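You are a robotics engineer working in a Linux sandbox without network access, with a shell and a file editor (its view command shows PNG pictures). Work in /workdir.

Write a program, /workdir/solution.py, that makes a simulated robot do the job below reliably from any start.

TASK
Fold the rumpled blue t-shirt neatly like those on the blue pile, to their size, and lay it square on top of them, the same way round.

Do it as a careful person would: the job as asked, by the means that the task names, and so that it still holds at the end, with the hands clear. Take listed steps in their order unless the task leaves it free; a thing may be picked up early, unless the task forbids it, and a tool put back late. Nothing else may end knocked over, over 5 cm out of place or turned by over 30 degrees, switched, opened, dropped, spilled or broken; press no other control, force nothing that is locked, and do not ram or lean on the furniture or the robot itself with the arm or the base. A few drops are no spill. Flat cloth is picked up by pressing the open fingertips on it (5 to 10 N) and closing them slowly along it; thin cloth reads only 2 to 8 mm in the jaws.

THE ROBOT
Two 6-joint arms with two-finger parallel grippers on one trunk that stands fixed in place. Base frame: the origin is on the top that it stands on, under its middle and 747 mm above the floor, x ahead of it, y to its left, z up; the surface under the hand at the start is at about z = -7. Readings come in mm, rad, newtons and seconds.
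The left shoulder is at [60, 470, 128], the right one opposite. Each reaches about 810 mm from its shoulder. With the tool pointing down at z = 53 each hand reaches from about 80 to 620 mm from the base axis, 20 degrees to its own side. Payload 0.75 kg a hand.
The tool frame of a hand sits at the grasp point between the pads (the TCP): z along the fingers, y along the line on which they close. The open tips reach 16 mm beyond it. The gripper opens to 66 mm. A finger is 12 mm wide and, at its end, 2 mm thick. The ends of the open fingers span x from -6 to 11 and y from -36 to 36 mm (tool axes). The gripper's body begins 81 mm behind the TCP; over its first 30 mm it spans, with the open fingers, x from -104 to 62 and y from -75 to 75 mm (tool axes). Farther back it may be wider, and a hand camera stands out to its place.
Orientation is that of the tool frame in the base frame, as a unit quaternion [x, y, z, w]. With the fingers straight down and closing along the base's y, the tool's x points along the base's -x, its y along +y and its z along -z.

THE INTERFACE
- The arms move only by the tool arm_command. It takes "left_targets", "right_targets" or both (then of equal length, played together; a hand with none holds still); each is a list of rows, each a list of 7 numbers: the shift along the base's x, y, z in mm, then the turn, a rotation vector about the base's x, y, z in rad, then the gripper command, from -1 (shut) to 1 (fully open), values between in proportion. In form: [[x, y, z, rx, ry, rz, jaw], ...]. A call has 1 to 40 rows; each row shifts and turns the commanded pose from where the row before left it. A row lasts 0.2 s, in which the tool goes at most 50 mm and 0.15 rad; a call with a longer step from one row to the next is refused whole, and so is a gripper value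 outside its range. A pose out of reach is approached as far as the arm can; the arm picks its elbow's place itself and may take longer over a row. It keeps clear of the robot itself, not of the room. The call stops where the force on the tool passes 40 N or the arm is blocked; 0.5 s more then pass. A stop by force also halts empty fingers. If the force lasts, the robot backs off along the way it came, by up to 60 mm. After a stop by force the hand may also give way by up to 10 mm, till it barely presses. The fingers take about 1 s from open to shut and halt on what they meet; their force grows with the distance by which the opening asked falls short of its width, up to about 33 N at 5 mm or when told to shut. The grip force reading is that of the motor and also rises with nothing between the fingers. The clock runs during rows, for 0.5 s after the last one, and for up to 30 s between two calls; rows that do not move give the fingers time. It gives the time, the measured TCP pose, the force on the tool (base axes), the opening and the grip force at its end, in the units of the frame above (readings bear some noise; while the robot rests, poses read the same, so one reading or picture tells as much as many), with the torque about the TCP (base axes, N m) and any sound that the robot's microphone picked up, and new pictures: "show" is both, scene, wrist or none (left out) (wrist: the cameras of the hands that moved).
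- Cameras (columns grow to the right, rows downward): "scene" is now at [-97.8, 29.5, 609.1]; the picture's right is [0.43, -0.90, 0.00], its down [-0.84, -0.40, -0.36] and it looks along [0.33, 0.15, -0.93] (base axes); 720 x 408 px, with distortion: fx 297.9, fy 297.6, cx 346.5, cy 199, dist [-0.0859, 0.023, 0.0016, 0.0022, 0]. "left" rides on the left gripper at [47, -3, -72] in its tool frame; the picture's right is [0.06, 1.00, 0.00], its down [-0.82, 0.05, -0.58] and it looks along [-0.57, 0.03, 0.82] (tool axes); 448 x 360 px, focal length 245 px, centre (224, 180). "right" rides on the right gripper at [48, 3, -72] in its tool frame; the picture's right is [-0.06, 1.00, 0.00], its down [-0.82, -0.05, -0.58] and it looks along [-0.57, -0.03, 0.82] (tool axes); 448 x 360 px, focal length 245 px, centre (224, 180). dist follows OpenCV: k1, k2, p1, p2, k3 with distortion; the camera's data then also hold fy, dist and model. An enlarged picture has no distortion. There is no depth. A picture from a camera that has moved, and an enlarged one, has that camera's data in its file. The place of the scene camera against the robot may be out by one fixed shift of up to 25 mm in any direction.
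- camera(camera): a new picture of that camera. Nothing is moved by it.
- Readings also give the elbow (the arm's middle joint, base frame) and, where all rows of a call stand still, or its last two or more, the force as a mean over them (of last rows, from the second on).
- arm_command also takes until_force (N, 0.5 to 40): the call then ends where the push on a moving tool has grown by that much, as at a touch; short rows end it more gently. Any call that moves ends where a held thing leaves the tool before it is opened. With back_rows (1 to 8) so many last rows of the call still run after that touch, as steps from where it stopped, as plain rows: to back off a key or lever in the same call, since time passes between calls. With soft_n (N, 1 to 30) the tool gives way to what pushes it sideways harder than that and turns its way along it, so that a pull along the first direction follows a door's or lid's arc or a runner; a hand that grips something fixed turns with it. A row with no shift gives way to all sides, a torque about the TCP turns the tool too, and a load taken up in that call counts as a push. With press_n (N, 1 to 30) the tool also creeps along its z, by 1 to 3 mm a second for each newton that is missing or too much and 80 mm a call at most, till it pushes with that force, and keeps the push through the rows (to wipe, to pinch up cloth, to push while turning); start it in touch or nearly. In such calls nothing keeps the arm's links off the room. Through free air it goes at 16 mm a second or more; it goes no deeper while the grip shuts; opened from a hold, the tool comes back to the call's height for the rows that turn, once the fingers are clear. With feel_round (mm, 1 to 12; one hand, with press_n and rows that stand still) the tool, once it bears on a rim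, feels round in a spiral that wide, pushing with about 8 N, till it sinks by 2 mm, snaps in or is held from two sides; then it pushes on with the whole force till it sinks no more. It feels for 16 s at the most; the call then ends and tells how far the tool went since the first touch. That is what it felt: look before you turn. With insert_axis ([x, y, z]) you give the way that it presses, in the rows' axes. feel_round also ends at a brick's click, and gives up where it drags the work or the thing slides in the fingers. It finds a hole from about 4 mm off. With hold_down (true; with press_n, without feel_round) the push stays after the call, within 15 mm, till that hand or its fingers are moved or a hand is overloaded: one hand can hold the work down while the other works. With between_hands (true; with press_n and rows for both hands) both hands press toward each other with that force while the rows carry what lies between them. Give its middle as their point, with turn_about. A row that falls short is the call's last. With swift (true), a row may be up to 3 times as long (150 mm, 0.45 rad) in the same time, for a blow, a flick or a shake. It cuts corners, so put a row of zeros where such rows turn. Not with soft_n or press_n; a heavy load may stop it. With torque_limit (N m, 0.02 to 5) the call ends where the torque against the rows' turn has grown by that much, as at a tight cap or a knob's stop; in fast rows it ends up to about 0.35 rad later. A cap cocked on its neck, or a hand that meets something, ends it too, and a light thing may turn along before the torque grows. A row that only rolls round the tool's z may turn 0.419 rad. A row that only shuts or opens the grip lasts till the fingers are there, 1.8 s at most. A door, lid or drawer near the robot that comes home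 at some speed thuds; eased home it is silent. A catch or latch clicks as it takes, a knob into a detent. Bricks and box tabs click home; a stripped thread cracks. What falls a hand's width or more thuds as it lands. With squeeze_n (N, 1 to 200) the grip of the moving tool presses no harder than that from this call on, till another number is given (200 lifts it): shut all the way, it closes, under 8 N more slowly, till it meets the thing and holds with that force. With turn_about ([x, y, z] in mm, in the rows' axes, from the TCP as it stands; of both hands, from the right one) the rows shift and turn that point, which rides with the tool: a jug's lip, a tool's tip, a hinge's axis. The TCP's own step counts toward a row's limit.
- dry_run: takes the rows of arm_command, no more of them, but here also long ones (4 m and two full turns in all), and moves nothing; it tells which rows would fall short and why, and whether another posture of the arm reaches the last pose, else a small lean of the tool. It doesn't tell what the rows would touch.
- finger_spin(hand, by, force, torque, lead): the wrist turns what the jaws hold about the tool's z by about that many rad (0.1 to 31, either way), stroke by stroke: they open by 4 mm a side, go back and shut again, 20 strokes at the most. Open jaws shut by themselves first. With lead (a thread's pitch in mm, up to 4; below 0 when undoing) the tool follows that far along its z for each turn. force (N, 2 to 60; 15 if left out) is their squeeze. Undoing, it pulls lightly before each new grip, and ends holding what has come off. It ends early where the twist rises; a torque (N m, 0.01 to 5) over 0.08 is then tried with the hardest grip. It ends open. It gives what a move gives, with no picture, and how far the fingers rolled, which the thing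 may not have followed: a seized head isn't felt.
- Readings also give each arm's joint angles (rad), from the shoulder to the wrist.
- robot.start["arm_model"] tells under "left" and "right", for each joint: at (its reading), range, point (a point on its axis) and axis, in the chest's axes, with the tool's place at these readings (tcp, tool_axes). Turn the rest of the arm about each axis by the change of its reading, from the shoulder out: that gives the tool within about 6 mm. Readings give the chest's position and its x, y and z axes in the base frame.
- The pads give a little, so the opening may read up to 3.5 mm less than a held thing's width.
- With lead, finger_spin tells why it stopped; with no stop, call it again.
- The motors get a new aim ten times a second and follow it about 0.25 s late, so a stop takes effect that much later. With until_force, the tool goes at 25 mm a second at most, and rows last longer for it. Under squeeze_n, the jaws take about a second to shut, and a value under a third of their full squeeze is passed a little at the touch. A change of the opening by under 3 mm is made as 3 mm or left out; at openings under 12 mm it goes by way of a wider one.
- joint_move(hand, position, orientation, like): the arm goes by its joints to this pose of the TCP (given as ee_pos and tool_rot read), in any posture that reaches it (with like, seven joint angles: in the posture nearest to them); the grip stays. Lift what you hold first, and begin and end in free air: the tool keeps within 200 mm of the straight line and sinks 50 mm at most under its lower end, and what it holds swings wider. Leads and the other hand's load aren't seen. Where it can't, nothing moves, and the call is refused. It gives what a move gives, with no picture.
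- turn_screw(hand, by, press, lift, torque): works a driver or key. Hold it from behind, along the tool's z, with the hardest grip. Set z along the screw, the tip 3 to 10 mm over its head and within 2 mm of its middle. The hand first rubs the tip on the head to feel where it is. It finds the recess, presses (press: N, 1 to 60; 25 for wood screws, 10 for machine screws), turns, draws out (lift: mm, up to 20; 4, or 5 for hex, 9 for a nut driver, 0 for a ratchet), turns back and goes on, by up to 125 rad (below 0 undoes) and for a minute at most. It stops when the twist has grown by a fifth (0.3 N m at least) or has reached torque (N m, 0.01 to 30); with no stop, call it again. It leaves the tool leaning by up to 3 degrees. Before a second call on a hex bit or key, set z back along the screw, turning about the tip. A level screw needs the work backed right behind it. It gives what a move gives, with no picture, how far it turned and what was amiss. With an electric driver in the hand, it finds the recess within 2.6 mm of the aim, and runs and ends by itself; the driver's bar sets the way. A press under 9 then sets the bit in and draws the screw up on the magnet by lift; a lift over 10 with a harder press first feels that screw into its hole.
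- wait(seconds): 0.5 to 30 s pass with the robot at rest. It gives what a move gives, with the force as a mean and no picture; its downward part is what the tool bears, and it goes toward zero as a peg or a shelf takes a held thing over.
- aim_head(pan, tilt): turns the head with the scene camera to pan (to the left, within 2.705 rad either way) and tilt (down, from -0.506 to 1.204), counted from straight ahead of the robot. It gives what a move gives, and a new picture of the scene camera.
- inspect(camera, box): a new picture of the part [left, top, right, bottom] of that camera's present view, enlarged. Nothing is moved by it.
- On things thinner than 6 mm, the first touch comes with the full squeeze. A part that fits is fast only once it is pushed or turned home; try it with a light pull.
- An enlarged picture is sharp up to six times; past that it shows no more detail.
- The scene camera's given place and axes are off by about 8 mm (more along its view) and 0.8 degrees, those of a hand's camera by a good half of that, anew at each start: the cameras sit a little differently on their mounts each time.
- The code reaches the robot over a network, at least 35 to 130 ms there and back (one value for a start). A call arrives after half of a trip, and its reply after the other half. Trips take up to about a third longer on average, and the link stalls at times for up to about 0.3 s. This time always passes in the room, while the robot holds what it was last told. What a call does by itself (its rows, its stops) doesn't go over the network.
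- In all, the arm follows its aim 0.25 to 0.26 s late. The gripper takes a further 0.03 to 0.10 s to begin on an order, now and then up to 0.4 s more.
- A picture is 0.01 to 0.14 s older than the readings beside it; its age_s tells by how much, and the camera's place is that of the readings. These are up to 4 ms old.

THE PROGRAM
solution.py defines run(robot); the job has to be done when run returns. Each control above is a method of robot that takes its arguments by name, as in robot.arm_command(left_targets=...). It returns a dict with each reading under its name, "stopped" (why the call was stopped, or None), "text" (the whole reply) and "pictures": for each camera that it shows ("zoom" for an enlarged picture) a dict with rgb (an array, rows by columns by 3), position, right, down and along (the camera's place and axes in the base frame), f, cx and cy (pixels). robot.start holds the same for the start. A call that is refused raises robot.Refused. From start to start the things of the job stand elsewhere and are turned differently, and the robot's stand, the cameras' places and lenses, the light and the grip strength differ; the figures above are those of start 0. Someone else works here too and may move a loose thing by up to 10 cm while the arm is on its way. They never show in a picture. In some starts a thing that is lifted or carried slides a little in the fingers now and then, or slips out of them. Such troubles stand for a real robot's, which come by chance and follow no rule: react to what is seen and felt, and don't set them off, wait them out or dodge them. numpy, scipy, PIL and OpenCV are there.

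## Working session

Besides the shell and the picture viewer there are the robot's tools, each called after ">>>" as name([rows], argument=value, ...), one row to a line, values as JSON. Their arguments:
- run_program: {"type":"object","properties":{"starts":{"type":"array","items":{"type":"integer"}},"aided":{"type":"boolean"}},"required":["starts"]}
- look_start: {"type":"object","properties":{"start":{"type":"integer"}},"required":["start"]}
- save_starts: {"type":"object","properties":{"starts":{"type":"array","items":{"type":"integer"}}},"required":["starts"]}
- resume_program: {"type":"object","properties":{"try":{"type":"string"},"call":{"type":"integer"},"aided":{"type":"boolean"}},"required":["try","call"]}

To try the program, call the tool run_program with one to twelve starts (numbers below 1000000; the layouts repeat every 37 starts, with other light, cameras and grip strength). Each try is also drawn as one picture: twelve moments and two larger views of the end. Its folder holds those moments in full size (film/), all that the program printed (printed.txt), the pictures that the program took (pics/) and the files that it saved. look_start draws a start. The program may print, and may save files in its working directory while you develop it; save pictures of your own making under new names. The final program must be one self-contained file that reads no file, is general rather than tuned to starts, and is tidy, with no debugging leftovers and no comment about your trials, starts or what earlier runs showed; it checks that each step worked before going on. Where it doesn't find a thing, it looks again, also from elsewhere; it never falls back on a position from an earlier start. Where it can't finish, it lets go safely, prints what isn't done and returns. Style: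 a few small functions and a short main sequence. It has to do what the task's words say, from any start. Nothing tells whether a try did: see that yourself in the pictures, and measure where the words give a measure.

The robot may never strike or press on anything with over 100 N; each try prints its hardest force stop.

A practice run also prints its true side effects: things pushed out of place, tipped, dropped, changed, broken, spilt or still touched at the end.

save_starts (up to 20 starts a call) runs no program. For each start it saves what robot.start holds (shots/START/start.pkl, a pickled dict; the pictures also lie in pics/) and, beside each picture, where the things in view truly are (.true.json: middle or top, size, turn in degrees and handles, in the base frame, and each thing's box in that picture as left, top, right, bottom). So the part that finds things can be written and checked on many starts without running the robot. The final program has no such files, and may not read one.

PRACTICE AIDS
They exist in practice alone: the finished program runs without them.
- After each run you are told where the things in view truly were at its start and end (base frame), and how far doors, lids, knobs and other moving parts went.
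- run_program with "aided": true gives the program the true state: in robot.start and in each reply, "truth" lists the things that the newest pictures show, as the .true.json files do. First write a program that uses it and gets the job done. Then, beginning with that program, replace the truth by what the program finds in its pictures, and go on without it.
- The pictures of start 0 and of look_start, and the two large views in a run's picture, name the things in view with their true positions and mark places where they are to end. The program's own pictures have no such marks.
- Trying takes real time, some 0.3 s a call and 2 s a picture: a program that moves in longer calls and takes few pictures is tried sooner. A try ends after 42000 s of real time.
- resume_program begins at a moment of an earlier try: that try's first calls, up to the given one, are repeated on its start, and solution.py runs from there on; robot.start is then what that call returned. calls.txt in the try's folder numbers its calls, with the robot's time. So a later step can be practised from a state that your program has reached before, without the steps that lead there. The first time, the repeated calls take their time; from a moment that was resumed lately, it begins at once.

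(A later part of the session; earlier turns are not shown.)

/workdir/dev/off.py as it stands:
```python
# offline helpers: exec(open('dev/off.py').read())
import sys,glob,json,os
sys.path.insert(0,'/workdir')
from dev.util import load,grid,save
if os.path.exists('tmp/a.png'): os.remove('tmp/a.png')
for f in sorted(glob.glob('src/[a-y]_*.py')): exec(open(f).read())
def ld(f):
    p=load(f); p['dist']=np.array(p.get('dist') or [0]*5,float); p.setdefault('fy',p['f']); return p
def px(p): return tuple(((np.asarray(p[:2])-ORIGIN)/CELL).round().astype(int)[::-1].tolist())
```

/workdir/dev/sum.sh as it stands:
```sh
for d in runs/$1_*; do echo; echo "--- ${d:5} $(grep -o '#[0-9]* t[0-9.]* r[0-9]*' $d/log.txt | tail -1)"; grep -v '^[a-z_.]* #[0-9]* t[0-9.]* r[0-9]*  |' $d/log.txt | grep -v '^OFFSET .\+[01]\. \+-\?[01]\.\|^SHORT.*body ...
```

```bash
cd /workdir; bash dev/sum.sh 059 110 | cut -c1-900; python3 dev/res.py 220 '059_*'
```

```text
--- 059_start74 #113 t202.9 r2909
0.92 a173 7.2 down 41856; [[55,-8],[-2,418]] -> None;0.97 a274 4.7 up 80484; [[-235,320],[223,287]] -> None;0.94 a188 5.9 up 59812; [[-51,-35],[8,441]] -> (TURN,[L,R]);SETBACK the fingers did not catch the cloth;
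--- 059_start75 #121 t243.1 r3427
0.98 a130 3.0 up 70476; [[158,23],[-188,305]] -> (F1,[R]);0.97 a189 3.4 down 97988; [[-138,9],[-87,379]] -> (TURN,[L,R]);0.98 a179 3.7 up 86896; [[-72,16],[-86,391]] -> (TURN,[L,R]);0.99 a179 4.2 down 85268;F 0.5  316 437 0.75;F 0.5  255 395 0.67;F 1.5  179 421 0.84;F 0.0  176 430 0.9;SIGHT [-18 27] err [-1 1];F -2.6  200 216 0.88;SETBACK the fingers did not catch the cloth;
--- 059_start81 #151 t294.7 r4493
0.85 a169 9.6 down 34260; [[83,20],[3,418]] -> None;0.98 a131 3.0 down 64192; [[158,34],[-212,356]] -> (F1,[R]);0.95 a186 5.2 up 91948; [[-120,10],[-83,386]] -> (TURN,[L,R]);0.94 a186 7.2 down 87368;F -0.5  308 424 0.75;F -0.5  263 423 0.66;F -1.0  181 430 0.82;F -2.4  180 428 0.9;SIGHT [ 3 12] err [ 6 -10];F -1.0  198 220 0.85;OFFSET [-26 6 -2] emblem 1.01 out 4;OFFSET [-15 -3 4] emblem 0.99 out 136;OFFSET [-5 -2 0] emblem 0.96 out 164;OFFSET [-0 6 2] emblem 0.96 out 148;DONE;
--- 059_start84 #132 t260.3 r3779
0.97 a133 3.6 up 69432; [[147,14],[-185,320]] -> (F1,[R]);0.96 a187 5.3 down 94144; [[-127,6],[-86,382]] -> (TURN,[L,R]);0.94 a180 6.7 up 81104; [[-68,12],[-75,393]] -> (TURN,[L,R]);0.97 a178 4.8 down 82600;F 1.5  308 433 0.77;F 1.5  248 388 0.72;F 4.0  175 422 0.83;F 0.9  174 423 0.91;SIGHT [-9 24] err [-4 -1];F -10.8  174 218 0.89;OFFSET [-40 -12 8] emblem 0.0 out 0;OFFSET [-20 -10 6] emblem 0.0 out 0;OFFSET [-10 -4 0] emblem 0.0 out 0;OFFSET [ 0 -4 -2] emblem 1.05 out 0;DONE;
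--- 059_start86 #136 t283.6 r4605
0.96 a125 4.3 up 67472; [[146,30],[-169,306]] -> (F1,[R]);0.96 a183 6.0 down 91340; [[-126,10],[-69,384]] -> (TURN,[L,R]);0.96 a177 7.0 up 82476; [[-80,20],[-64,377]] -> (TURN,[L,R]);0.96 a174 5.8 down 81924;F -7.0  302 433 0.78;F -7.0  267 415 0.69;F -6.5  171 419 0.83;F -7.1  173 426 0.91;SIGHT [-18 3] err [ 1 -7];F -9.2  176 218 0.9;PILE MOVED 117 stack.lay.move [-2 3 0 -3];OFFSET [-38 -10 20] emblem 0.0 out 0;OFFSET [-22 -4 16] emblem 0.0 out 1380;OFFSET [-9 7 12] emblem 0.0 out 0;OFFSET [-7 7 8] emblem 0.88 out 2696;SETBACK the shirt sticks out beyond the pile;
--- 059_start87 #121 t240.6 r3244
0.97 a135 3.0 up 71128; [[150,5],[-191,321]] -> (F1,[R]);0.96 a189 4.3 down 95916; [[-134,16],[-87,387]] -> (TURN,[L,R]);0.96 a180 4.4 up 85564; [[-77,16],[-83,391]] -> (TURN,[L,R]);0.97 a182 3.4 down 86168;F 3.0  320 428 0.76;F 3.0  260 409 0.67;F 3.1  182 416 0.87;F 3.1  176 423 0.93;SIGHT [-3 21] err [-2 -3];F 1.8  176 218 0.92;SETBACK the fingers did not catch the cloth;
--- 059_start88 #150 t289.0 r4465
0.85 a228 5.2 up 16232; [[-131,-10],[229,264]] -> None;0.98 a123 2.8 down 68752; [[169,29],[-210,328]] -> (F1,[R]);0.96 a178 4.7 up 85088; [[-91,-2],[-75,368]] -> (TURN,[L,R]);0.96 a178 6.5 down 86308;F -3.0  311 432 0.77;F -3.0  256 418 0.75;F -3.4  171 426 0.87;F -2.8  170 427 0.92;SIGHT [ 3 21] err [-0 -4];F -12.9  172 208 0.92;OFFSET [-37 -11 2] emblem 0.0 out 0;OFFSET [-19 -8 -8] emblem 0.0 out 0;OFFSET [-9 -7 -8] emblem 0.0 out 0;OFFSET [-7 -7 2] emblem 0.88 out 0;DONE;
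--- 059_start90 #163 t351.0 r4972
0.98 a272 2.6 down 67956; [[-228,274],[214,259]] -> None;0.96 a131 3.0 up 62400; [[167,35],[-202,347]] -> (F1,[R]);0.97 a186 3.9 down 91368; [[-116,4],[-81,374]] -> (TURN,[L,R]);0.98 a183 4.1 up 89508; [[-91,20],[-79,391]] -> (TURN,[L,R]);0.92 a181 9.1 down 84592; [[-74,13],[-74,384]] -> None;0.93 a149 6.5 down 49964; [[118,15],[-135,426]] -> (F1,[R]);0.86 a174 12.9 up 75408; [[-32,-2],[-73,368]] -> (TURN,[L,R]);0.84 a173 14.8 down 74700; [[-17,11],[-64,384]] -> None;SETBACK the shirt does not lie open;
--- 059_start91 #131 t258.2 r3939
0.96 a136 5.5 up 65396; [[137,42],[-174,308]] -> (F1,[R]);0.96 a190 4.6 down 87648; [[-102,20],[-72,384]] -> (TURN,[L,R]);0.97 a183 5.0 up 86956; [[-78,32],[-92,399]] -> (TURN,[L,R]);0.97 a186 4.0 down 83636;F 5.0  310 428 0.76;F 5.0  260 395 0.6;F 5.5  168 422 0.79;F 3.5  170 422 0.87;SIGHT [-24 9] err [-5 -3];F -3.6  177 212 0.9;OFFSET [-41 -9 0] emblem 0.0 out 0;OFFSET [-25 -5 -4] emblem 0.0 out 0;OFFSET [-9 -7 -4] emblem 0.0 out 0;OFFSET [ 3 -10 -4] emblem 1.01 out 0;DONE;
--- 059_start94 #131 t261.5 r3375
0.97 a130 2.8 up 71632; [[157,19],[-203,314]] -> (F1,[R]);0.97 a192 3.1 down 101472; [[-156,12],[-88,388]] -> (TURN,[L,R]);0.97 a181 3.6 up 84480; [[-78,15],[-79,394]] -> (TURN,[L,R]);0.92 a184 8.4 down 85308;F 3.0  307 425 0.77;F 3.0  273 398 0.48;F 2.1  175 422 0.87;F 2.5  174 421 0.92;SIGHT [ 0 15] err [ 2 -3];F 9.9  175 223 0.9;SETBACK the fingers did not catch the cloth;
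--- 059_start96 #134 t273.9 r4097
0.96 a128 4.2 up 70024; [[159,24],[-190,304]] -> (F1,[R]);0.96 a184 5.6 down 91660; [[-111,3],[-84,377]] -> (TURN,[L,R]);0.96 a178 4.9 up 83440; [[-68,18],[-77,348]] -> (TURN,[L,R]);0.96 a181 4.1 down 85420;F 0.0  310 432 0.77;F 0.0  258 412 0.69;F 2.0  176 426 0.83;F 0.0  170 428 0.93;PILE MOVED 96 fold_half.move [-1 -4 0 -1];SIGHT [-18 9] err [-0 -3];F -6.3  176 222 0.9;OFFSET [-40 -9 4] emblem 0.0 out 0;OFFSET [-18 -3 -2] emblem 0.79 out 0;OFFSET [-6 -1 -6] emblem 0.77 out 0;OFFSET [ 2 -1 -2] emblem 0.94 out 0;DONE;
--- 059_start98 #103 t198.9 r2797
0.88 a131 10.7 up 52752; [[185,55],[-187,356]] -> (F1,[R]);0.94 a184 7.2 down 84296; [[-99,-14],[-77,355]] -> (TURN,[L,R]);0.93 a181 9.5 up 72308; [[-53,34],[-53,413]] -> None;0.91 a45 8.0 up 50640; [[181,395],[-148,45]] -> None;SETBACK an arm did not get to its place;
```

View /workdir/tmp/a.png

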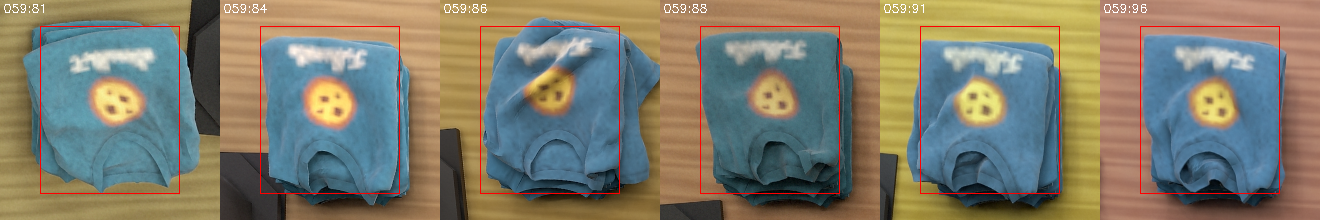

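```bash
cd /workdir && wc -l src/*.py && cat src/b_rig.py
```

```text
  205 src/a_vision.py
  294 src/b_rig.py
   92 src/c_survey.py
   47 src/c_z_pattern.py
  188 src/d_unfold.py
  219 src/e_fold.py
   24 src/z_main.py
 1069 total


# ---------------------------------------------------------------- the robot

# Balls (x, y, z from the fingertips in tool axes; radius) that enclose the body of a gripper.
BODY = np.array([[-87, 0, -126, 35], [0, 45, -116, 32], [0, -45, -116, 32], [45, 0, -96, 22],
                 [0, 28, -62, 19], [0, -28, -62, 19], [0, 0, -166, 40], [0, 0, -216, 40]], float)
POLE = np.array([-0.27, 0, 0.96])  # the head's pole leans back from the origin

# Kinds of pinch: the least gap that the cloth has to leave, and the opening, lean and added depth of each try.
INSIDE = 0.15, ((40, 0, 0), (48, 7, 0), (56, -7, 0), (66, 0, 0))
EDGE = 0.15, ((40, 3, 0), (48, 16, 0), (48, 2, 26), (56, 9, 34))
ALL_LAYERS = 4.8, ((66, 7, 0), (66, 14, 7), (66, 10, -7))


def bearing(hand, point):
    """The direction of a point from the hand's shoulder."""
    return angle(point[:2] - SHOULDER[hand][:2])


def off_column(points, top):
    return length(np.maximum(points - top, [-np.inf, -np.inf, 0]))


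def off_pole(points):
    """Distance from the head's pole and from the turret at its foot."""
    return np.minimum(length(points - (points @ POLE)[..., None] * POLE) - 48, off_column(points, [0, 0, 60]) - 58)


def off_plates(point):
    """Distance of a place on the table from the plates, which the arms keep their fingers away from."""
    return length(np.maximum([point[0] - PLATE[0], PLATE[1] - abs(point[1])], 0))


def arm_faults(hand, tip, heading, turns, longest):
    """By how much an arm would pass each of its limits, for several orientations of its hand."""
    across, along = turns.apply([0, 1, 0]), turns.apply([0, 0, 1])
    wrist = tip - SHOULDER[hand] + BODY[-1, 2] * along
    reach, out, ahead = length(wrist), length(wrist[:, :2]), bearing(hand, tip)
    slope = np.arctan2(out, wrist[:, 2]) + np.arccos(np.clip(reach / 600 - 6 / reach, -1, 1))
    forearm = np.c_[wrist[:, :2] * (np.sin(slope) / out)[:, None], np.cos(slope)]
    bend, hinge = np.arccos(np.clip((forearm * along).sum(1), -1, 1)), np.cross(forearm, along)
    twist = np.degrees(np.arctan2((np.cross(hinge, across) * along).sum(1), (hinge * across).sum(1)))
    twist = wrap(ahead - heading) + wrap(twist - ahead + heading)
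    clearance = off_pole((SHOULDER[hand] + wrist)[:, None] - forearm[:, None] * np.c_[0:180:30]).min(1)
    return [reach - longest, 100 - wrist[:, :2] @ unit(ahead), 200 * (bend - 2.1), 400 * (0.3 - bend),
            400 * (along[:, 2] - forearm[:, 2] + 0.34 - 0.8 * bend), np.abs(twist) - 170, 38 - clearance]


class Rig:
    """The robot and what it knows of the room, in the work frame."""

    def __init__(self, robot):
        self.robot, self.now = robot, dict(robot.start)
        self.mirror = np.ones(3)
        self.opening, self.pitch = {L: 40, R: 40}, {L: 0, R: 0}
        self.error = np.zeros(6)
        self.blue = 0.33
        self.table, self.edge, self.pile = -4.0, (1000.0, 0.0), None
        self.pan, self.scene = None, None

    def name(self, hand):
        return hand if self.mirror[1] > 0 else HANDS[hand == L]

    def read(self, hand, what):
        return np.array(self.now[f"{self.name(hand)}_{what}"], float)

    def rot(self, hand):
        return Rotation.from_quat(self.read(hand, "tool_rot") * np.r_[self.mirror * self.mirror[1], 1])

    def tip(self, hand):
        return self.read(hand, "ee_pos") * self.mirror + self.rot(hand).apply(TIP)

    def heading(self, hand):
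        return wrap(angle(self.rot(hand).apply([0, 1, 0])) - 90)

    def span(self):
        return length(self.tip(L) - self.tip(R))

    def holds(self, hand):
        return 0.15 < self.read(hand, "finger_gap") < 25

    def room(self, point):
        """Distance of a point from the table's far edge."""
        point = np.asarray(point)
        return self.edge[0] + self.edge[1] * point[..., 1] - point[..., 0]

    def away(self):
        """The direction for laying out: square to the far edge where that is near."""
        return -angle([1, self.edge[1]]) * np.clip((560 - self.edge[0]) / 80, 0, 1)

    # -- looking

    def camera(self, picture):
        cam = {k: np.asarray(picture[k], float) for k in ("position", "right", "down", "along", "f", "cx", "cy")}
        dist = picture.get("dist")
        cam.update(rgb=picture["rgb"], fy=picture.get("fy", cam["f"]),
                   dist=np.zeros(5) if dist is None else np.array(dist, float))
        cam = remounted(cam, self.error)
        return dict(cam, **{k: cam[k] * self.mirror for k in ("position", "right", "down", "along")})

    def aim(self, pan):
        self.now.update(self.robot.aim_head(pan=pan, tilt=1.15))
        self.pan, self.scene = pan, self.now["pictures"]["scene"]
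        return self.camera(self.scene)

    def look(self, points):
        """An enlarged picture of the scene camera that takes in the points."""
        if self.pan:
            self.aim(0.0)
        pixels = project(self.camera(self.scene), points).reshape(-1, 2)
        size = self.scene["rgb"].shape[1::-1]
        box = [*np.maximum(pixels.min(0), 0), *np.minimum(pixels.max(0), size)]
        return self.camera(self.robot.inspect(camera="scene", box=[int(v) for v in box])["pictures"]["zoom"])

    def search(self, first):
        """Pictures to search in turn: the given one, then new ones with the head turned to either side."""
        yield first
        yield from map(self.aim, (0.5, -0.5))

    # -- planning

    def options(self, hand, tip, heading, roll=0, pitch=0, strict=False):
        """Orientations of a hand, their costs and the places of the gripper's balls, the best first.

        The hand closes across its heading, pitches along it and rolls about it (fingers to its left).
        """
        pitches, rolls = (a.ravel() for a in np.meshgrid(np.r_[-72:91:3], roll if strict else np.r_[-70:71:5]))
        turns = Rotation.from_euler("ZXY", np.c_[np.full(len(rolls), heading), rolls, -pitches], degrees=True) * DOWN
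        tip = np.asarray(tip, float)
        balls = tip + np.einsum("nij,kj->nki", turns.as_matrix(), BODY[:, :3])
        gaps = [balls[..., 2] - 5, off_pole(balls), off_column(balls, SHOULDER[hand]) - 100]
        if self.edge[0] > 540:
            gaps.append(self.room(balls) - 10)
        if self.pile is not None:
            gaps.append(np.hypot(self.pile.distance(balls[..., :2]), np.maximum(balls[..., 2] - self.pile.top, 0)) - 8)
        faults = [(BODY[:, 3] - gap).max(1) for gap in gaps] + arm_faults(hand, tip, heading, turns, 585 - 0.07 * tip[2])
        fault = np.max(faults, axis=0).clip(max(26 - off_pole(tip), 0))
        costs = ((pitches - pitch - self.pitch[hand]) ** 2 + 3 * (rolls - roll) ** 2) / 40 + 30 * fault
        best = np.argsort(costs)[:150]
        return turns[best], costs[best], balls[best]

    def poses(self, stage):
        """The poses for a stage, which gives a place and a heading for each hand, with the hands apart."""
        turns, costs, balls = zip(*[self.options(h, *goal) for h, goal in stage.items()])
        best = [0] * len(stage)
        if len(stage) == 2 and length(balls[0][0, 0] - balls[1][0, 0]) < 400:
            gaps = length(balls[0][:, None, :, None] - balls[1][None, :, None]) - BODY[:, 3] - BODY[:, 3:]
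            total = costs[0][:, None] + costs[1] + 30 * np.maximum(20 - gaps.min((2, 3)), 0)
            best = np.unravel_index(total.argmin(), total.shape)
        return {h: (np.asarray(stage[h][0], float), t[int(i)]) for h, t, i in zip(stage, turns, best)}

    def stance(self, hand, point, headings):
        """The heading nearest to one of the given ones in which a hand can pinch at a point."""
        found = []
        for off in range(-90, 90, 10):
            for heading in np.add(headings, off):
                twist = abs(wrap(heading - bearing(hand, point)))
                cost = self.options(hand, [*point, self.table], heading, strict=True)[1][0]
                found.append((0.4 * cost + abs(off) + 0.1 * twist + 5 * max(twist - 140, 0), wrap(heading)))
        cost, heading = min(found)
        if cost > 250 or off_plates(point) < 22:
            raise Setback("a place to be pinched is out of reach")
        return heading

    # -- moving

    def play(self, rows, **options):
        jaws = {h: float(np.clip(self.opening[h] / 33 - 1, -1, 1)) for h in rows}
        flip = np.r_[self.mirror, self.mirror * self.mirror[1]]
        targets = {f"{self.name(h)}_targets": [[*map(float, flip * r), jaws[h]] for r in rows[h]] for h in rows}
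        self.now.update(self.robot.arm_command(**targets, **options))

    def follow(self, poses, step=45, again=True):
        """Take the fingertips along straight lines through the poses, leaving out one that is beyond reach."""
        state = {h: (self.tip(h), self.rot(h)) for h in poses[0]}
        held = [h for h in state if self.opening[h] == 0 and self.holds(h)]
        rows = {h: [] for h in state}
        for pose in poses:
            legs = {h: (p - state[h][0], (r * state[h][1].inv()).as_rotvec()) for h, (p, r) in pose.items()}
            count = int(max(max(length(v) / step, length(w) / 0.14) for v, w in legs.values())) + 1
            for h, (shift, turn) in legs.items():
                for _ in range(count):
                    p, r = state[h]
                    state[h] = p + shift / count, Rotation.from_rotvec(turn / count) * r
                    rows[h].append([*(shift / count + r.apply(TIP) - state[h][1].apply(TIP)), *(turn / count)])
        for i in range(0, len(rows[h]), 40):
            self.play({h: r[i:i + 40] for h, r in rows.items()})
            if not all(self.holds(h) for h in held) or held and "left the tool" in str(self.now["stopped"]):
                raise Setback("the shirt slipped out of the fingers")
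            if self.now["stopped"]:
                break
        off = [max(length(self.tip(h) - pose[h][0]) for h in pose) for pose in poses]
        if off[-1] > 50:
            if not again:
                raise Setback("an arm did not get to its place")
            self.follow(poses[min(np.argmin(off) + 1, len(poses) - 1):], step, len(poses) > 1 and not self.now["stopped"])

    def move(self, *stages, **options):
        """Go through the stages, planning the hands' poses along the longer legs as well."""
        def unwound(hand, place, heading, *_):
            return np.array([*place, bearing(hand, place) + wrap(heading - bearing(hand, place))])
        last, way = {h: unwound(h, self.tip(h), self.heading(h)) for h in stages[0]}, []
        for stage in stages:
            goals = {h: unwound(h, *goal) for h, goal in stage.items()}
            count = int(max(length((goals[h] - last[h]) / [170, 170, 170, 150]) for h in goals)) + 1
            for part in np.arange(1, count) / count:
                between = {h: last[h] + part * (goals[h] - last[h]) for h in goals}
                way.append({h: (v[:3], v[3], *stage[h][2:4]) for h, v in between.items()})
            way.append(stage)
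            last = goals
        self.follow([self.poses(stage) for stage in way], **options)

    def settle(self, stage):
        """Go to a stage, and make up for what the soft joints fall short by."""
        poses = self.poses(stage)
        for _ in range(3):
            self.follow([poses], 15)
            if all(length((self.tip(h) - place)[:2]) < 6 for h, (place, _) in poses.items()):
                break

    def shift(self, shifts, **options):
        self.follow([{h: (self.tip(h) + v, self.rot(h)) for h, v in shifts.items()}], **options)

    def grip(self, hands, opening, rows=1, **options):
        self.opening.update(dict.fromkeys(hands, opening))
        self.play({h: np.zeros((rows, 6)) for h in hands}, **options)

    def press(self, places, opening, force, level):
        """Set the fingertips down at a point, with a heading and a roll for each hand; gives the height they reach."""
        def above(z):
            return {h: ([*point, level + z], heading, roll, 0, True) for h, (point, heading, roll) in places.items()}
        self.opening.update(dict.fromkeys(places, opening))
        if any(length(self.tip(h) - goal[0]) > 60 for h, goal in above(45).items()):
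            self.move(above(110), above(45))
        self.settle(above(10))
        return self.touch(places, opening, force)

    def touch(self, hands, opening, force):
        """Sink till the fingertips press on something."""
        still = 0
        for _ in range(12):
            before = np.array([self.tip(h)[2] for h in hands])
            self.grip(hands, opening, 5, press_n=force, insert_axis=[0, 0, -1])
            heights = np.array([self.tip(h)[2] for h in hands])
            still = still + 1 if max(before - heights) < 3 else 0
            if still > 1 or all(self.read(h, "force")[2] > force + (0 if still else 6) for h in hands):
                return heights.min()
        raise Setback("the fingers found no surface")

    def pinch(self, places, kind, level=None):
        """Pinch up the cloth at a point, with a heading and an inward direction for each hand.

        The fingers lean inward, so that both of them touch at an edge. Near its shoulder an arm is asked for
        less force, as the joints' friction adds more there. Gives the points and headings that held.
        """
        (least, tries), grips, empty = kind, {}, places
        for opening, lean, deeper in tries:
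            grips.update({h: (p + deeper * unit(inward), heading) for h, (p, heading, inward) in empty.items()})
            leaning = {h: (*grips[h], lean * unit(inward - heading)[1]) for h, (_, heading, inward) in empty.items()}
            force = np.interp(np.mean([length(grips[h][0] - SHOULDER[h][:2]) for h in empty]), [220, 300], [4, 8])
            height = self.press(leaning, opening, float(force), self.table if level is None else level)
            self.grip(empty, 0)
            empty = {h: places[h] for h in places if not least < self.read(h, "finger_gap") < 25}
            if not empty:
                self.table += np.clip(height - 1 - self.table, -8, 4) / 2 * (level is None)
                self.shift(dict.fromkeys(places, [0, 0, 35]))
                return grips
            self.opening.update(dict.fromkeys(empty, 14))
            self.shift(dict.fromkeys(empty, [0, 0, 75]))
        raise Setback("the fingers did not catch the cloth")

    def release(self, hands, brush=None, opening=26):
        """Let go and back off along the fingers, after brushing the pinched cloth over by a shift for each hand."""
        self.grip(hands, opening)
        if brush:
            self.shift(brush, step=15)
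        self.move({h: (self.tip(h) + [0, 0, 50] - self.rot(h).apply([0, 0, 45]), self.heading(h)) for h in hands}, step=30)
        self.pitch = {L: 0, R: 0}

    def park(self, hands=HANDS):
        """Move up and out of the camera's way."""
        self.move({h: (np.maximum(self.tip(h), [-np.inf, -np.inf, 150]), self.heading(h)) for h in hands},
                  {h: ([300, 480 * OUT[h], 240], -45 * OUT[h]) for h in hands})

    def clear(self):
        """Set down what is held, over the table and away from the pile, and take the hands out of the way."""
        held = [h for h in HANDS if self.opening[h] == 0 and self.holds(h)]
        if any(self.tip(h)[2] > 110 for h in held):
            for z in (300, 50):
                self.move({h: ([min(self.edge[0] - 140, 220), 60 * OUT[h] - 70, z], self.heading(h)) for h in held})
        if held or min(self.tip(h)[1] * OUT[h] for h in HANDS) < 450:
            self.release(HANDS, opening=40)
            self.park()
```

```bash
cd /workdir && cat src/e_fold.py
```

```text
# ---------------------------------------------------------------- folding and stacking

SHOULDERS = 62  # how far below its collar the folded shirt is carried
FREE = np.array([240, 20])  # where both wrists have the most play


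class Folded:
    """The partly folded shirt, in a frame that is turned with it: its outline and its bounds."""

    def __init__(self, rig, thick, turn=None):
        _, mask = shirt_view(rig, thick)
        points, edge = GRID[mask], outline(mask)
        _, size, tilt = cv2.minAreaRect(edge.astype(np.float32))
        self.fill = area(mask) / np.prod(size)
        if turn is None and self.fill > 0.84:
            turn = wrap(tilt, 90)
        elif turn is None:
            turns = np.r_[-30:30:0.5]
            ahead = edge @ unit(turns)
            turn = turns[np.exp(-((ahead - np.percentile(ahead, 92, axis=0)) / 5) ** 2).sum(0).argmax()]
        self.turn, self.points, self.edge = turn, turned(points, -turn), turned(edge, -turn)
        (self.near, self.right), (self.far, self.left) = np.percentile(self.points, [1, 99], axis=0) + [[-2], [2]]
        self.right = self.edge[:, 1].min()

    def checked(self, *size):
        """Make sure that it is a neat rectangle of about this width and length."""
        if self.fill < 0.83 or np.abs(np.subtract(size, [self.far - self.near, self.left - self.right])).max() > 22:
            raise Setback("a fold did not come out neat")
        return self

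    def place(self, x, y):
        return turned([x, y], self.turn)

    def sides(self, y):
        """Where the near and the far side lie around a y."""
        return np.percentile(self.points[np.abs(self.points[:, 1] - y) < 35, 0], [1, 99]) + [-2, 2]

    def corners(self, end, depth):
        """Points near the far and the near corner of the left (1) or the right (-1) end, so far in from that end."""
        near, far = self.sides(self.left - 30 if end > 0 else self.right + 55)
        return np.array([[x, end * (max(end * self.edge[np.abs(self.edge[:, 0] - x) < 5, 1]) - depth)]
                         for x in (far - 15, near + 17)])

    def gripped(self, grips):
        return turned([grips[h][0] for h in HANDS], -self.turn)

    def sighted(self, rig, guess):
        """How far the collar end has been drawn; dark places are the arms and count neither way."""
        end = self.points[self.points[:, 1] < self.right + 150]
        around = self.place(*(guess + [end[:, 0].mean(), self.right])) + 170 * unit(np.r_[0:360:45]).T
        view = sample(rig.look(at_height(around, 0)), at_height(GRID, rig.table + 6))
        cloth, red = blueness(view) > rig.blue, np.nan_to_num(view[..., 0])
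        votes = np.where(cloth, 1.0, -1.0 * (red > 0.5 * np.percentile(red[red > 0], 80)))
        votes *= (turned(GRID, -self.turn)[..., 1] < self.right + guess[1] + 65) & (rig.room(GRID) > 5)
        shifts = guess + np.mgrid[-45:46:3, -45:46:3].reshape(2, -1).T
        cells = (turned(end + shifts[:, None], self.turn) - ORIGIN) / CELL
        scores = ndimage.map_coordinates(votes, cells.T, order=1).sum(0)
        return shifts[np.argmax(scores - 0.03 * length(shifts - guess) ** 2)]


def carried(grips, shifts, heights, lean=0, toward=0):
    """The stage with the hands shifted from their grips, and their fingers leaning toward a direction."""
    shifts, heights = np.broadcast_to(shifts, (2, 2)), np.broadcast_to(heights, 2)
    return {h: ([*(grips[h][0] + v), z], grips[h][1], lean * unit(toward - grips[h][1])[1])
            for h, v, z in zip(HANDS, shifts, heights)}


def fold_side(rig):
    """Pull the near sleeve flat and fold the near side in to the width of the pile."""
    shirt = Folded(rig, 8)
    tips = np.array([shirt.edge[np.argmax(shirt.edge @ [-1, 1])] - [0, 16],
                     shirt.edge[np.argmax(shirt.edge @ [-1, -0.4])]])
    grips = rig.pinch({h: nip(rig, h, shirt.place(*tip), shirt.turn + 180) for h, tip in zip(HANDS, tips)}, EDGE)
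    tips = shirt.gripped(grips) - [4, 0]
    flat = [shirt.far - FOLD[0] - SLEEVE[0], shirt.right + NECK[1] - SLEEVE[1] - 5]
    pull = np.clip(flat - tips[1], [-50, -35], 0)
    grips[R] = grips[R][0] + shirt.place(*pull), grips[R][1] - 0.4 * pull[1]
    widths = rig.pile.width - np.array([20, 13])
    back = np.clip(28 - rig.room(shirt.place(shirt.far, -100)), 0, 30)
    ways = 2 * ([shirt.sides(y)[1] - x for x, y in tips] - widths - [0, pull[0]]) - [25, 30]

    def stage(part):
        return carried(grips, np.outer(part * ways - back, unit(shirt.turn)),
                       rig.table + 14 + (15 + 0.3 * ways) * np.sin(np.pi * part), 30 * part, shirt.turn + 180)
    rig.move(stage(0), step=15)
    ways += 2 * (back + np.clip(Folded(rig, 8, shirt.turn).far - shirt.far, -30 - back, 0))
    rig.move(*map(stage, np.linspace(0.2, 1, 5)), step=25)
    now = Folded(rig, 8)
    ways += np.clip(2 * ([np.ptp(now.sides(y)) for y in (now.left - 30, now.right + 100)] - widths), 0, 60)
    rig.move(stage(1), step=15)
    rig.release(HANDS)
    rig.park()
    return Folded(rig, 10).checked(rig.pile.width - 12, NECK[1] - 8)


def fold_half(rig, strip):
    """Draw the strip within reach of both hands and fold its hem up, to the length of the pile."""
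    rig.pitch[R] = 30
    grips = rig.pinch({h: (p, rig.stance(h, p, [strip.turn]), strip.turn - 90)
                       for h, p in zip(HANDS, turned(strip.corners(1, 4), strip.turn))}, EDGE)
    short = np.clip(2 * rig.pile.length - NECK[1] + 32, 50, SHOULDERS - 2)
    across, along = [strip.sides(strip.right + short).mean(), strip.right + short] - strip.gripped(grips).mean(0)
    draw = min(rig.pile.side - 30, 70) - strip.place(strip.near, strip.right + rig.pile.length)[1]
    shift = np.array([-10, max(draw, 0)])

    def stage(y, z, x=0):
        return carried(grips, strip.place(*(shift + [across + x, y])), rig.table + z)
    rig.move(carried(grips, strip.place(0, -45), rig.table + 110), stage(-60, 150, 10), step=25)
    rig.pitch[R] = 12
    rig.move(stage(0.52 * along, 150, 15), stage(0.68 * along, 135, 20), step=25)
    shift = strip.sighted(rig, shift)
    rig.pitch[R] = 30
    rig.move(stage(0.82 * along, 100), stage(0.95 * along, 45), step=25)
    rig.settle(stage(along, 26))
    rig.release(HANDS, dict.fromkeys(HANDS, [*strip.place(0, -38), 3]))
    rig.park()
    return Folded(rig, 16).checked(rig.pile.width - 8, rig.pile.length)


class Packet:
    """The folded shirt, carried by both sides near its collar.

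    Facing is the direction in which its collar would point if it lay face down.
    """

    def __init__(self, rig, shirt):
        near, far = shirt.sides(shirt.right + SHOULDERS + 10)
        self.rig, self.pile, self.place = rig, rig.pile, shirt.place((near + far) / 2, shirt.right + SHOULDERS)
        self.width, self.depth, self.facing = far - near, shirt.left - shirt.right - SHOULDERS, shirt.turn - 90
        self.swing = wrap(self.pile.collar + 180 - self.facing)
        self.sense = np.sign(self.swing)
        self.twist = {L: 0, R: 180 - 180 * self.sense}

    def outward(self, hand):
        return self.facing + 90 * self.sense * OUT[hand]

    def grips(self, place, span):
        points = {h: place + span / 2 * unit(self.outward(h)) for h in HANDS}
        return {h: (p, np.clip(self.facing + self.twist[h], *(bearing(h, p) + np.r_[-158, 166])), self.outward(h) + 180)
                for h, p in points.items()}

    def stage(self, place, z, lean, span=None):
        """The hands part only a little in each move, so that the soft joints do not tear the shirt out of them."""
        span = span or min(self.width - 42, self.rig.span() + 5)
        out = self.grips(place, span)[R][0] - SHOULDER[R][:2]
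        place = place - out * max(1 - (838 - 0.39 * z) / length(out), 0)
        return {h: ([*point, z], heading, *(lean * unit(inward - heading)[::-1]))
                for h, (point, heading, inward) in self.grips(place, span).items()}

    def lift(self):
        """Pick it up, going toward its fold till it hangs free, and swing it into line with the pile."""
        self.rig.pitch = {L: 20, R: 0}
        self.rig.pinch(self.grips(self.place, self.width - 32), ALL_LAYERS)
        way = [self.stage(self.place - back * unit(self.facing), self.rig.table + z, lean)
               for back, z, lean in ((30, 80, 10), (70, 190, 15))]
        for _ in range(2):
            self.facing += self.swing / 2
            way.append(self.stage(FREE, self.pile.top + self.depth + 30, 25))
        self.rig.move(*way, step=30)

    def turn_over(self):
        """With the fingers leaning at each other, half a turn of both hands brings them round to the front."""
        way = []
        for part in (0, 1, 1, 1, 1):
            self.twist = {h: self.twist[h] - 45 * part * self.sense * OUT[h] for h in HANDS}
            way.append(self.stage(FREE, self.pile.top + self.depth + 30, 50))
        self.rig.move(*way)

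    def lay(self):
        """Set its fold down on the pile and lay the rest down from there, a little short of its place."""
        def above(back, z):
            place = self.place - back * turned([self.depth, -10], self.pile.collar)
            return self.stage(place, self.pile.top + z * self.depth, 45)
        self.place = self.pile.middle + ((self.depth - SHOULDERS) / 2 - 24) * unit(self.pile.collar)
        self.rig.move(above(1.0, 1.22), step=25)
        self.rig.move(above(1.0, 0.93), step=12)
        self.rig.move(above(0.7, 0.82), above(0.45, 0.63), above(0.22, 0.38), step=20)
        self.rig.settle(above(0, 0.14))

    def align(self):
        """Draw it into place by its lettering. It is only pulled, as pushing would crease it."""
        for part in (0.5, 0.7, 1):
            offset = self.pile.offset(self.rig, self.pile.view(self.rig, 24))
            if offset is None:
                raise Setback("the shirt did not come down flat on the pile")
            along, across, turn = offset - [(self.depth + SHOULDERS - self.pile.length) / 2, -2, 0]
            turn = np.clip(0.3 * (across - turn), -9, 9)
            self.facing += turn
            self.place = self.place + max(-part * along, abs(turn) - 4) * unit(self.pile.collar)
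            self.rig.settle(self.stage(self.place, self.pile.top + 26, 45))

    def smooth(self):
        """Slip the fingers out sideways, then press the chest down on both sides and stroke it flat."""
        rig = self.rig
        rig.grip(HANDS, 32)
        rig.shift({h: [*(32 * unit(self.outward(h))), rise] for h, rise in zip(HANDS, (20, 30))}, step=12)
        rig.shift(dict.fromkeys(HANDS, [0, 0, 45]))
        rig.opening = dict.fromkeys(HANDS, 12)
        rig.move(self.stage(self.place, self.pile.top + 75, 38, 90))
        rig.settle(self.stage(self.place, self.pile.top + 30, 38, 90))
        rig.touch(HANDS, 12, 2)
        rig.play({h: [[*(step * unit(self.outward(h))), 0, 0, 0, 0]] * 4 for h, step in zip(HANDS, (6, 4))},
                 press_n=2, insert_axis=[0, 0, -1])
        rig.shift(dict.fromkeys(HANDS, [0, 0, 60]))


def stack(rig, shirt):
    """Turn the folded shirt over and lay it square on the pile."""
    rig.pile = Pile(rig, rig.pile.top)
    packet = Packet(rig, shirt)
    packet.lift()
    packet.turn_over()
    packet.lay()
    packet.align()
    packet.smooth()
    rig.park()
    rig.pile.check(rig)
```

```bash
cd /workdir && cat src/d_unfold.py src/z_main.py
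```

```text
# ---------------------------------------------------------------- opening the shirt out

STEPS = 12  # the most times that the shirt is laid out in one attempt
NEAT = 0.92  # the share of a neatly laid shirt that matches the pattern

# Pairs of points for the left and the right hand. Laying the shirt out by the second pair bares the first.
HOLDS = [(WAIST, SEAM), (HEM, SEAM)]

# Ways in which the shirt hangs: the x at which each hand begins to lay it down, and how deep it hangs there.
# Held across its middle it hangs doubled, and held by a side it lands with that side folded in.
DOUBLED, CORNERED, CREASED = ((70, 50), (255, 255)), ((40, -40), (275, 305)), ((70, -40), (235, 305))


def nip(rig, hand, tip, outward):
    """The place for a pinch that takes an edge or corner, with one finger outside it.

    The left hand has only one way round, from which it turns along with the shirt and twists no corner.
    """
    point = tip - 4 * unit(outward)
    return point, rig.stance(hand, point, [outward + 90] if hand == L else [outward + 90, outward - 90]), outward + 180


def take_tip(rig, hand, toward=None):
    """Pinch the shirt's sharpest tip, or the one that lies farthest in a direction."""
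    _, mask = shirt_view(rig)
    tips = corners(mask, 45 if toward is None else 25)
    if toward is not None:
        edge = outline(mask)
        ahead = edge @ unit(toward)
        tips.sort(key=lambda c: -c[0] @ unit(toward))
        tips.insert(sum(p @ unit(toward) > ahead.max() - 35 for p, _ in tips), (edge[ahead.argmax()], toward))
    for tip, outward in tips:
        try:
            place = nip(rig, hand, tip, outward)
        except Setback:
            continue
        if rig.room(tip) > 20 and length(GRID[rig.pile.shadow] - tip).min() > 30:
            return rig.pinch({hand: place}, EDGE)
    raise Lost("no tip of the shirt is within reach")


def trail(rig, hand):
    """Let the shirt hang from one hand, lay its lowest point down and take that with the other hand.

    Gives the length of cloth between the hands.
    """
    other, here = HANDS[hand == L], rig.tip(hand)
    if hand == R:
        start, way = [np.clip(rig.edge[0] - 160, 170, 240), min(rig.pile.side - 70, 60)], -90
    else:
        start, way = [min(rig.edge[0] - 200, 170), -90], np.interp(rig.pile.side, [60, 200], [15, 55])

    def stage(gone, z):
        return {hand: ([*(start + gone * unit(way)), z], -72 * OUT[hand])}
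    rig.release([other])
    rig.park([other])
    rig.move({hand: ([(here[0] + 220) / 2, min(here[1], 20), max(here[2], 250)], rig.heading(hand))},
             stage(80, 450), stage(0, 520))
    rig.grip([hand], 0, 4)
    rest = [stage(270, 230), {R: ([240, start[1] - 480, 25], 90)}] if hand == R else [stage(190, 300)]
    rig.move(stage(0, 470), stage(140, 350), *rest, step=32)
    take_tip(rig, other, way + 180)
    return rig.span() + 20 if hand == R else length(HEM - SLEEVE * [-1, 1]) - 40


def lay_out(rig, span, hang):
    """Hang the shirt from both hands and lay it out away from the robot, along the table's far edge."""
    firsts, depths = hang
    away = rig.away()
    y = turned(rig.pile.middle, -away)[1] - rig.pile.width / 2
    y = min(y + 45, 180) if hang == DOUBLED else min(y - 75, 60)
    last = min(rig.edge[0] - 16, 430 if hang == DOUBLED else 378 + 0.3 * y)
    wound = 115 * (hang == CORNERED)  # the left hand turns along with the corner that it holds

    def stage(xs, z, lean=0):
        left, right = turned(np.c_[xs, [y, y - span]], away)
        out = right - SHOULDER[R][:2]
        push = out * max(115 / length(out) - 1, 0)
        high = max(rig.table + z, rig.pile.top + 50 - 4 * rig.pile.distance(left + push))
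        return {L: ([*(left + push), high], away - 90 + wound, 0 if wound else -lean),
                R: ([*(right + push), rig.table + z], away + 90, lean)}

    def ahead(z, first, depth):
        wiped = np.clip(last - 1.1 * (depth - 23), first + 35, first + 75)
        return np.interp(z, [max(depth - 15 - (last - wiped) / 1.1, 8), depth - 15, depth + 15], [last, wiped, first])

    def laying(z):
        return stage([ahead(z, *side) for side in zip(firsts, depths)], z, 30 * max(1 - z / 280, 0))
    rig.move({h: (np.maximum(rig.tip(h), [130, -np.inf, 170]), rig.heading(h)) for h in HANDS},
             stage([200, 200], min(depths[1] + 60, 420)), laying(min(depths[1] + 50, 420)), step=38)
    rig.move(laying(depths[1] + 20), step=8)
    rig.move(*map(laying, np.linspace(depths[1] - 15, 8, 8)), step=32)


def laid_shirt(rig, hang):
    """The shirt as it lies in front of the hands that have laid it out."""
    view, mask = shirt_view(rig)
    ahead = (GRID - rig.tip(R)[:2]) @ unit(rig.away())
    return Shirt(view, mask, (ahead < -50) & ~rig.pile.shadow & np.isfinite(view[..., 0]),
                 range(0, 360, 3) if hang == DOUBLED else range(150, 220, 3))


def grip_at(rig, shirt, hand, point):
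    """The place for a pinch at a point of the pattern, which has to lie flat and bare."""
    place, turn, misfit = shirt.find(point)
    while off_plates(place - [20, 0]) < 26:
        place = place + [0, 2]
    if misfit > 9 or place[0] > rig.tip(hand)[0] - 90:
        raise Setback("the shirt does not lie open")
    return place, rig.stance(hand, place, [turn + 90 * OUT[hand]]), turn + 180


def next_hold(rig, shirt, least_match):
    """The best pair of points to hold next, and the pinches that it takes; None if there is none."""
    if shirt.match < least_match or shirt.area < 45000 or abs(wrap(shirt.pose[2])) < 100:
        return None
    for pair in [np.multiply(pair, [side, 1]) for pair in HOLDS for side in (1, -1)]:
        kept = pair[0, 1] == HEM[1]
        if kept and length(shirt.spot(rig.tip(L)[:2]) - pair[0]) > 80:
            continue
        try:
            return pair, {h: grip_at(rig, shirt, h, p) for h, p in zip(HANDS, pair) if h == R or not kept}
        except Setback:
            continue
    return None


def take_any(rig):
    """Pinch the shirt by a tip, or from above where it lies on the pile; gives the hand that holds it."""
    rig.clear()
    for hand in (R, L):
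        try:
            take_tip(rig, hand)
            return hand
        except Lost:
            continue
    if not rig.pile.covered(rig):
        raise Lost("the shirt is not in sight or out of reach")
    place = rig.pile.middle + 70 * unit(rig.pile.collar)
    rig.pinch({L: (place, bearing(L, place), 0)}, INSIDE, rig.pile.top + 30)
    return L


def pick_up(rig):
    """Get hold of a tip of the shirt with the right hand, wherever it is."""
    hand = next((h for h in (R, L) if rig.opening[h] == 0 and rig.holds(h)), None) or take_any(rig)
    if rig.pile.distance(rig.tip(hand)[:2]) < 60:
        rig.release([HANDS[hand == L]])
        rig.move({hand: ([max(rig.tip(hand)[0], 170), min(rig.tip(hand)[1], 200), 420], rig.heading(hand))})
    if hand == L:
        trail(rig, L)


def change_hold(rig, stuck):
    """Take the tip that points at the robot: a sleeve with the right hand, a corner of the hem with the left."""
    _, mask = shirt_view(rig)
    tip = max((p for p, _ in corners(mask, 35)), key=lambda p: p @ unit(170))
    hand = R if stuck or any(30 < length(p - tip) < 105 for p, _ in corners(mask, 30)) else L
    rig.shift({L: [0, -45, 0]}, step=15)
    rig.release([hand])
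    take_tip(rig, hand, 210 if stuck else 170)
    return hand


def open_out(rig):
    """From any state, try to lay the shirt out face down with its far side folded in."""
    pick_up(rig)
    span, hang, face_down, changes = trail(rig, R), DOUBLED, False, []
    for _ in range(STEPS):
        lay_out(rig, span, hang)
        shirt = laid_shirt(rig, hang)
        if face_down and shirt.match > NEAT:
            rig.release(HANDS)
            return rig.park()
        hold = next_hold(rig, shirt, NEAT if hang == CREASED else 0.85)
        if hold is None:
            changes.append(change_hold(rig, changes[-2:] == [L, L]))
            span, hang, face_down = trail(rig, changes[-1]), DOUBLED, False
        else:
            (left, right), places = hold
            rig.release(places)
            rig.pinch(places, INSIDE)
            span = length(left - right) - length(shirt.find(right)[0] - places[R][0])
            span, hang = (span + 6, CREASED) if L in places else (span - 15, CORNERED)
            face_down, changes = hang == CREASED and shirt.face_up, []
    raise Setback("the shirt does not lie open")


# ---------------------------------------------------------------- the job

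ATTEMPTS = 7


def run(robot):
    rig = Rig(robot)
    for _ in range(ATTEMPTS):
        try:
            if rig.pile is None:
                survey(rig)
            open_out(rig)
            strip = fold_side(rig)
            stack(rig, fold_half(rig, strip))
            return print("The shirt lies folded on the pile.")
        except (Setback, robot.Refused) as trouble:
            print(f"Setback: {trouble}.")
    try:
        rig.clear()
    except (Setback, robot.Refused) as trouble:
        print(f"The hands could not be cleared: {trouble}.")
    print("Not done: the shirt does not lie neatly folded on the pile.")
```

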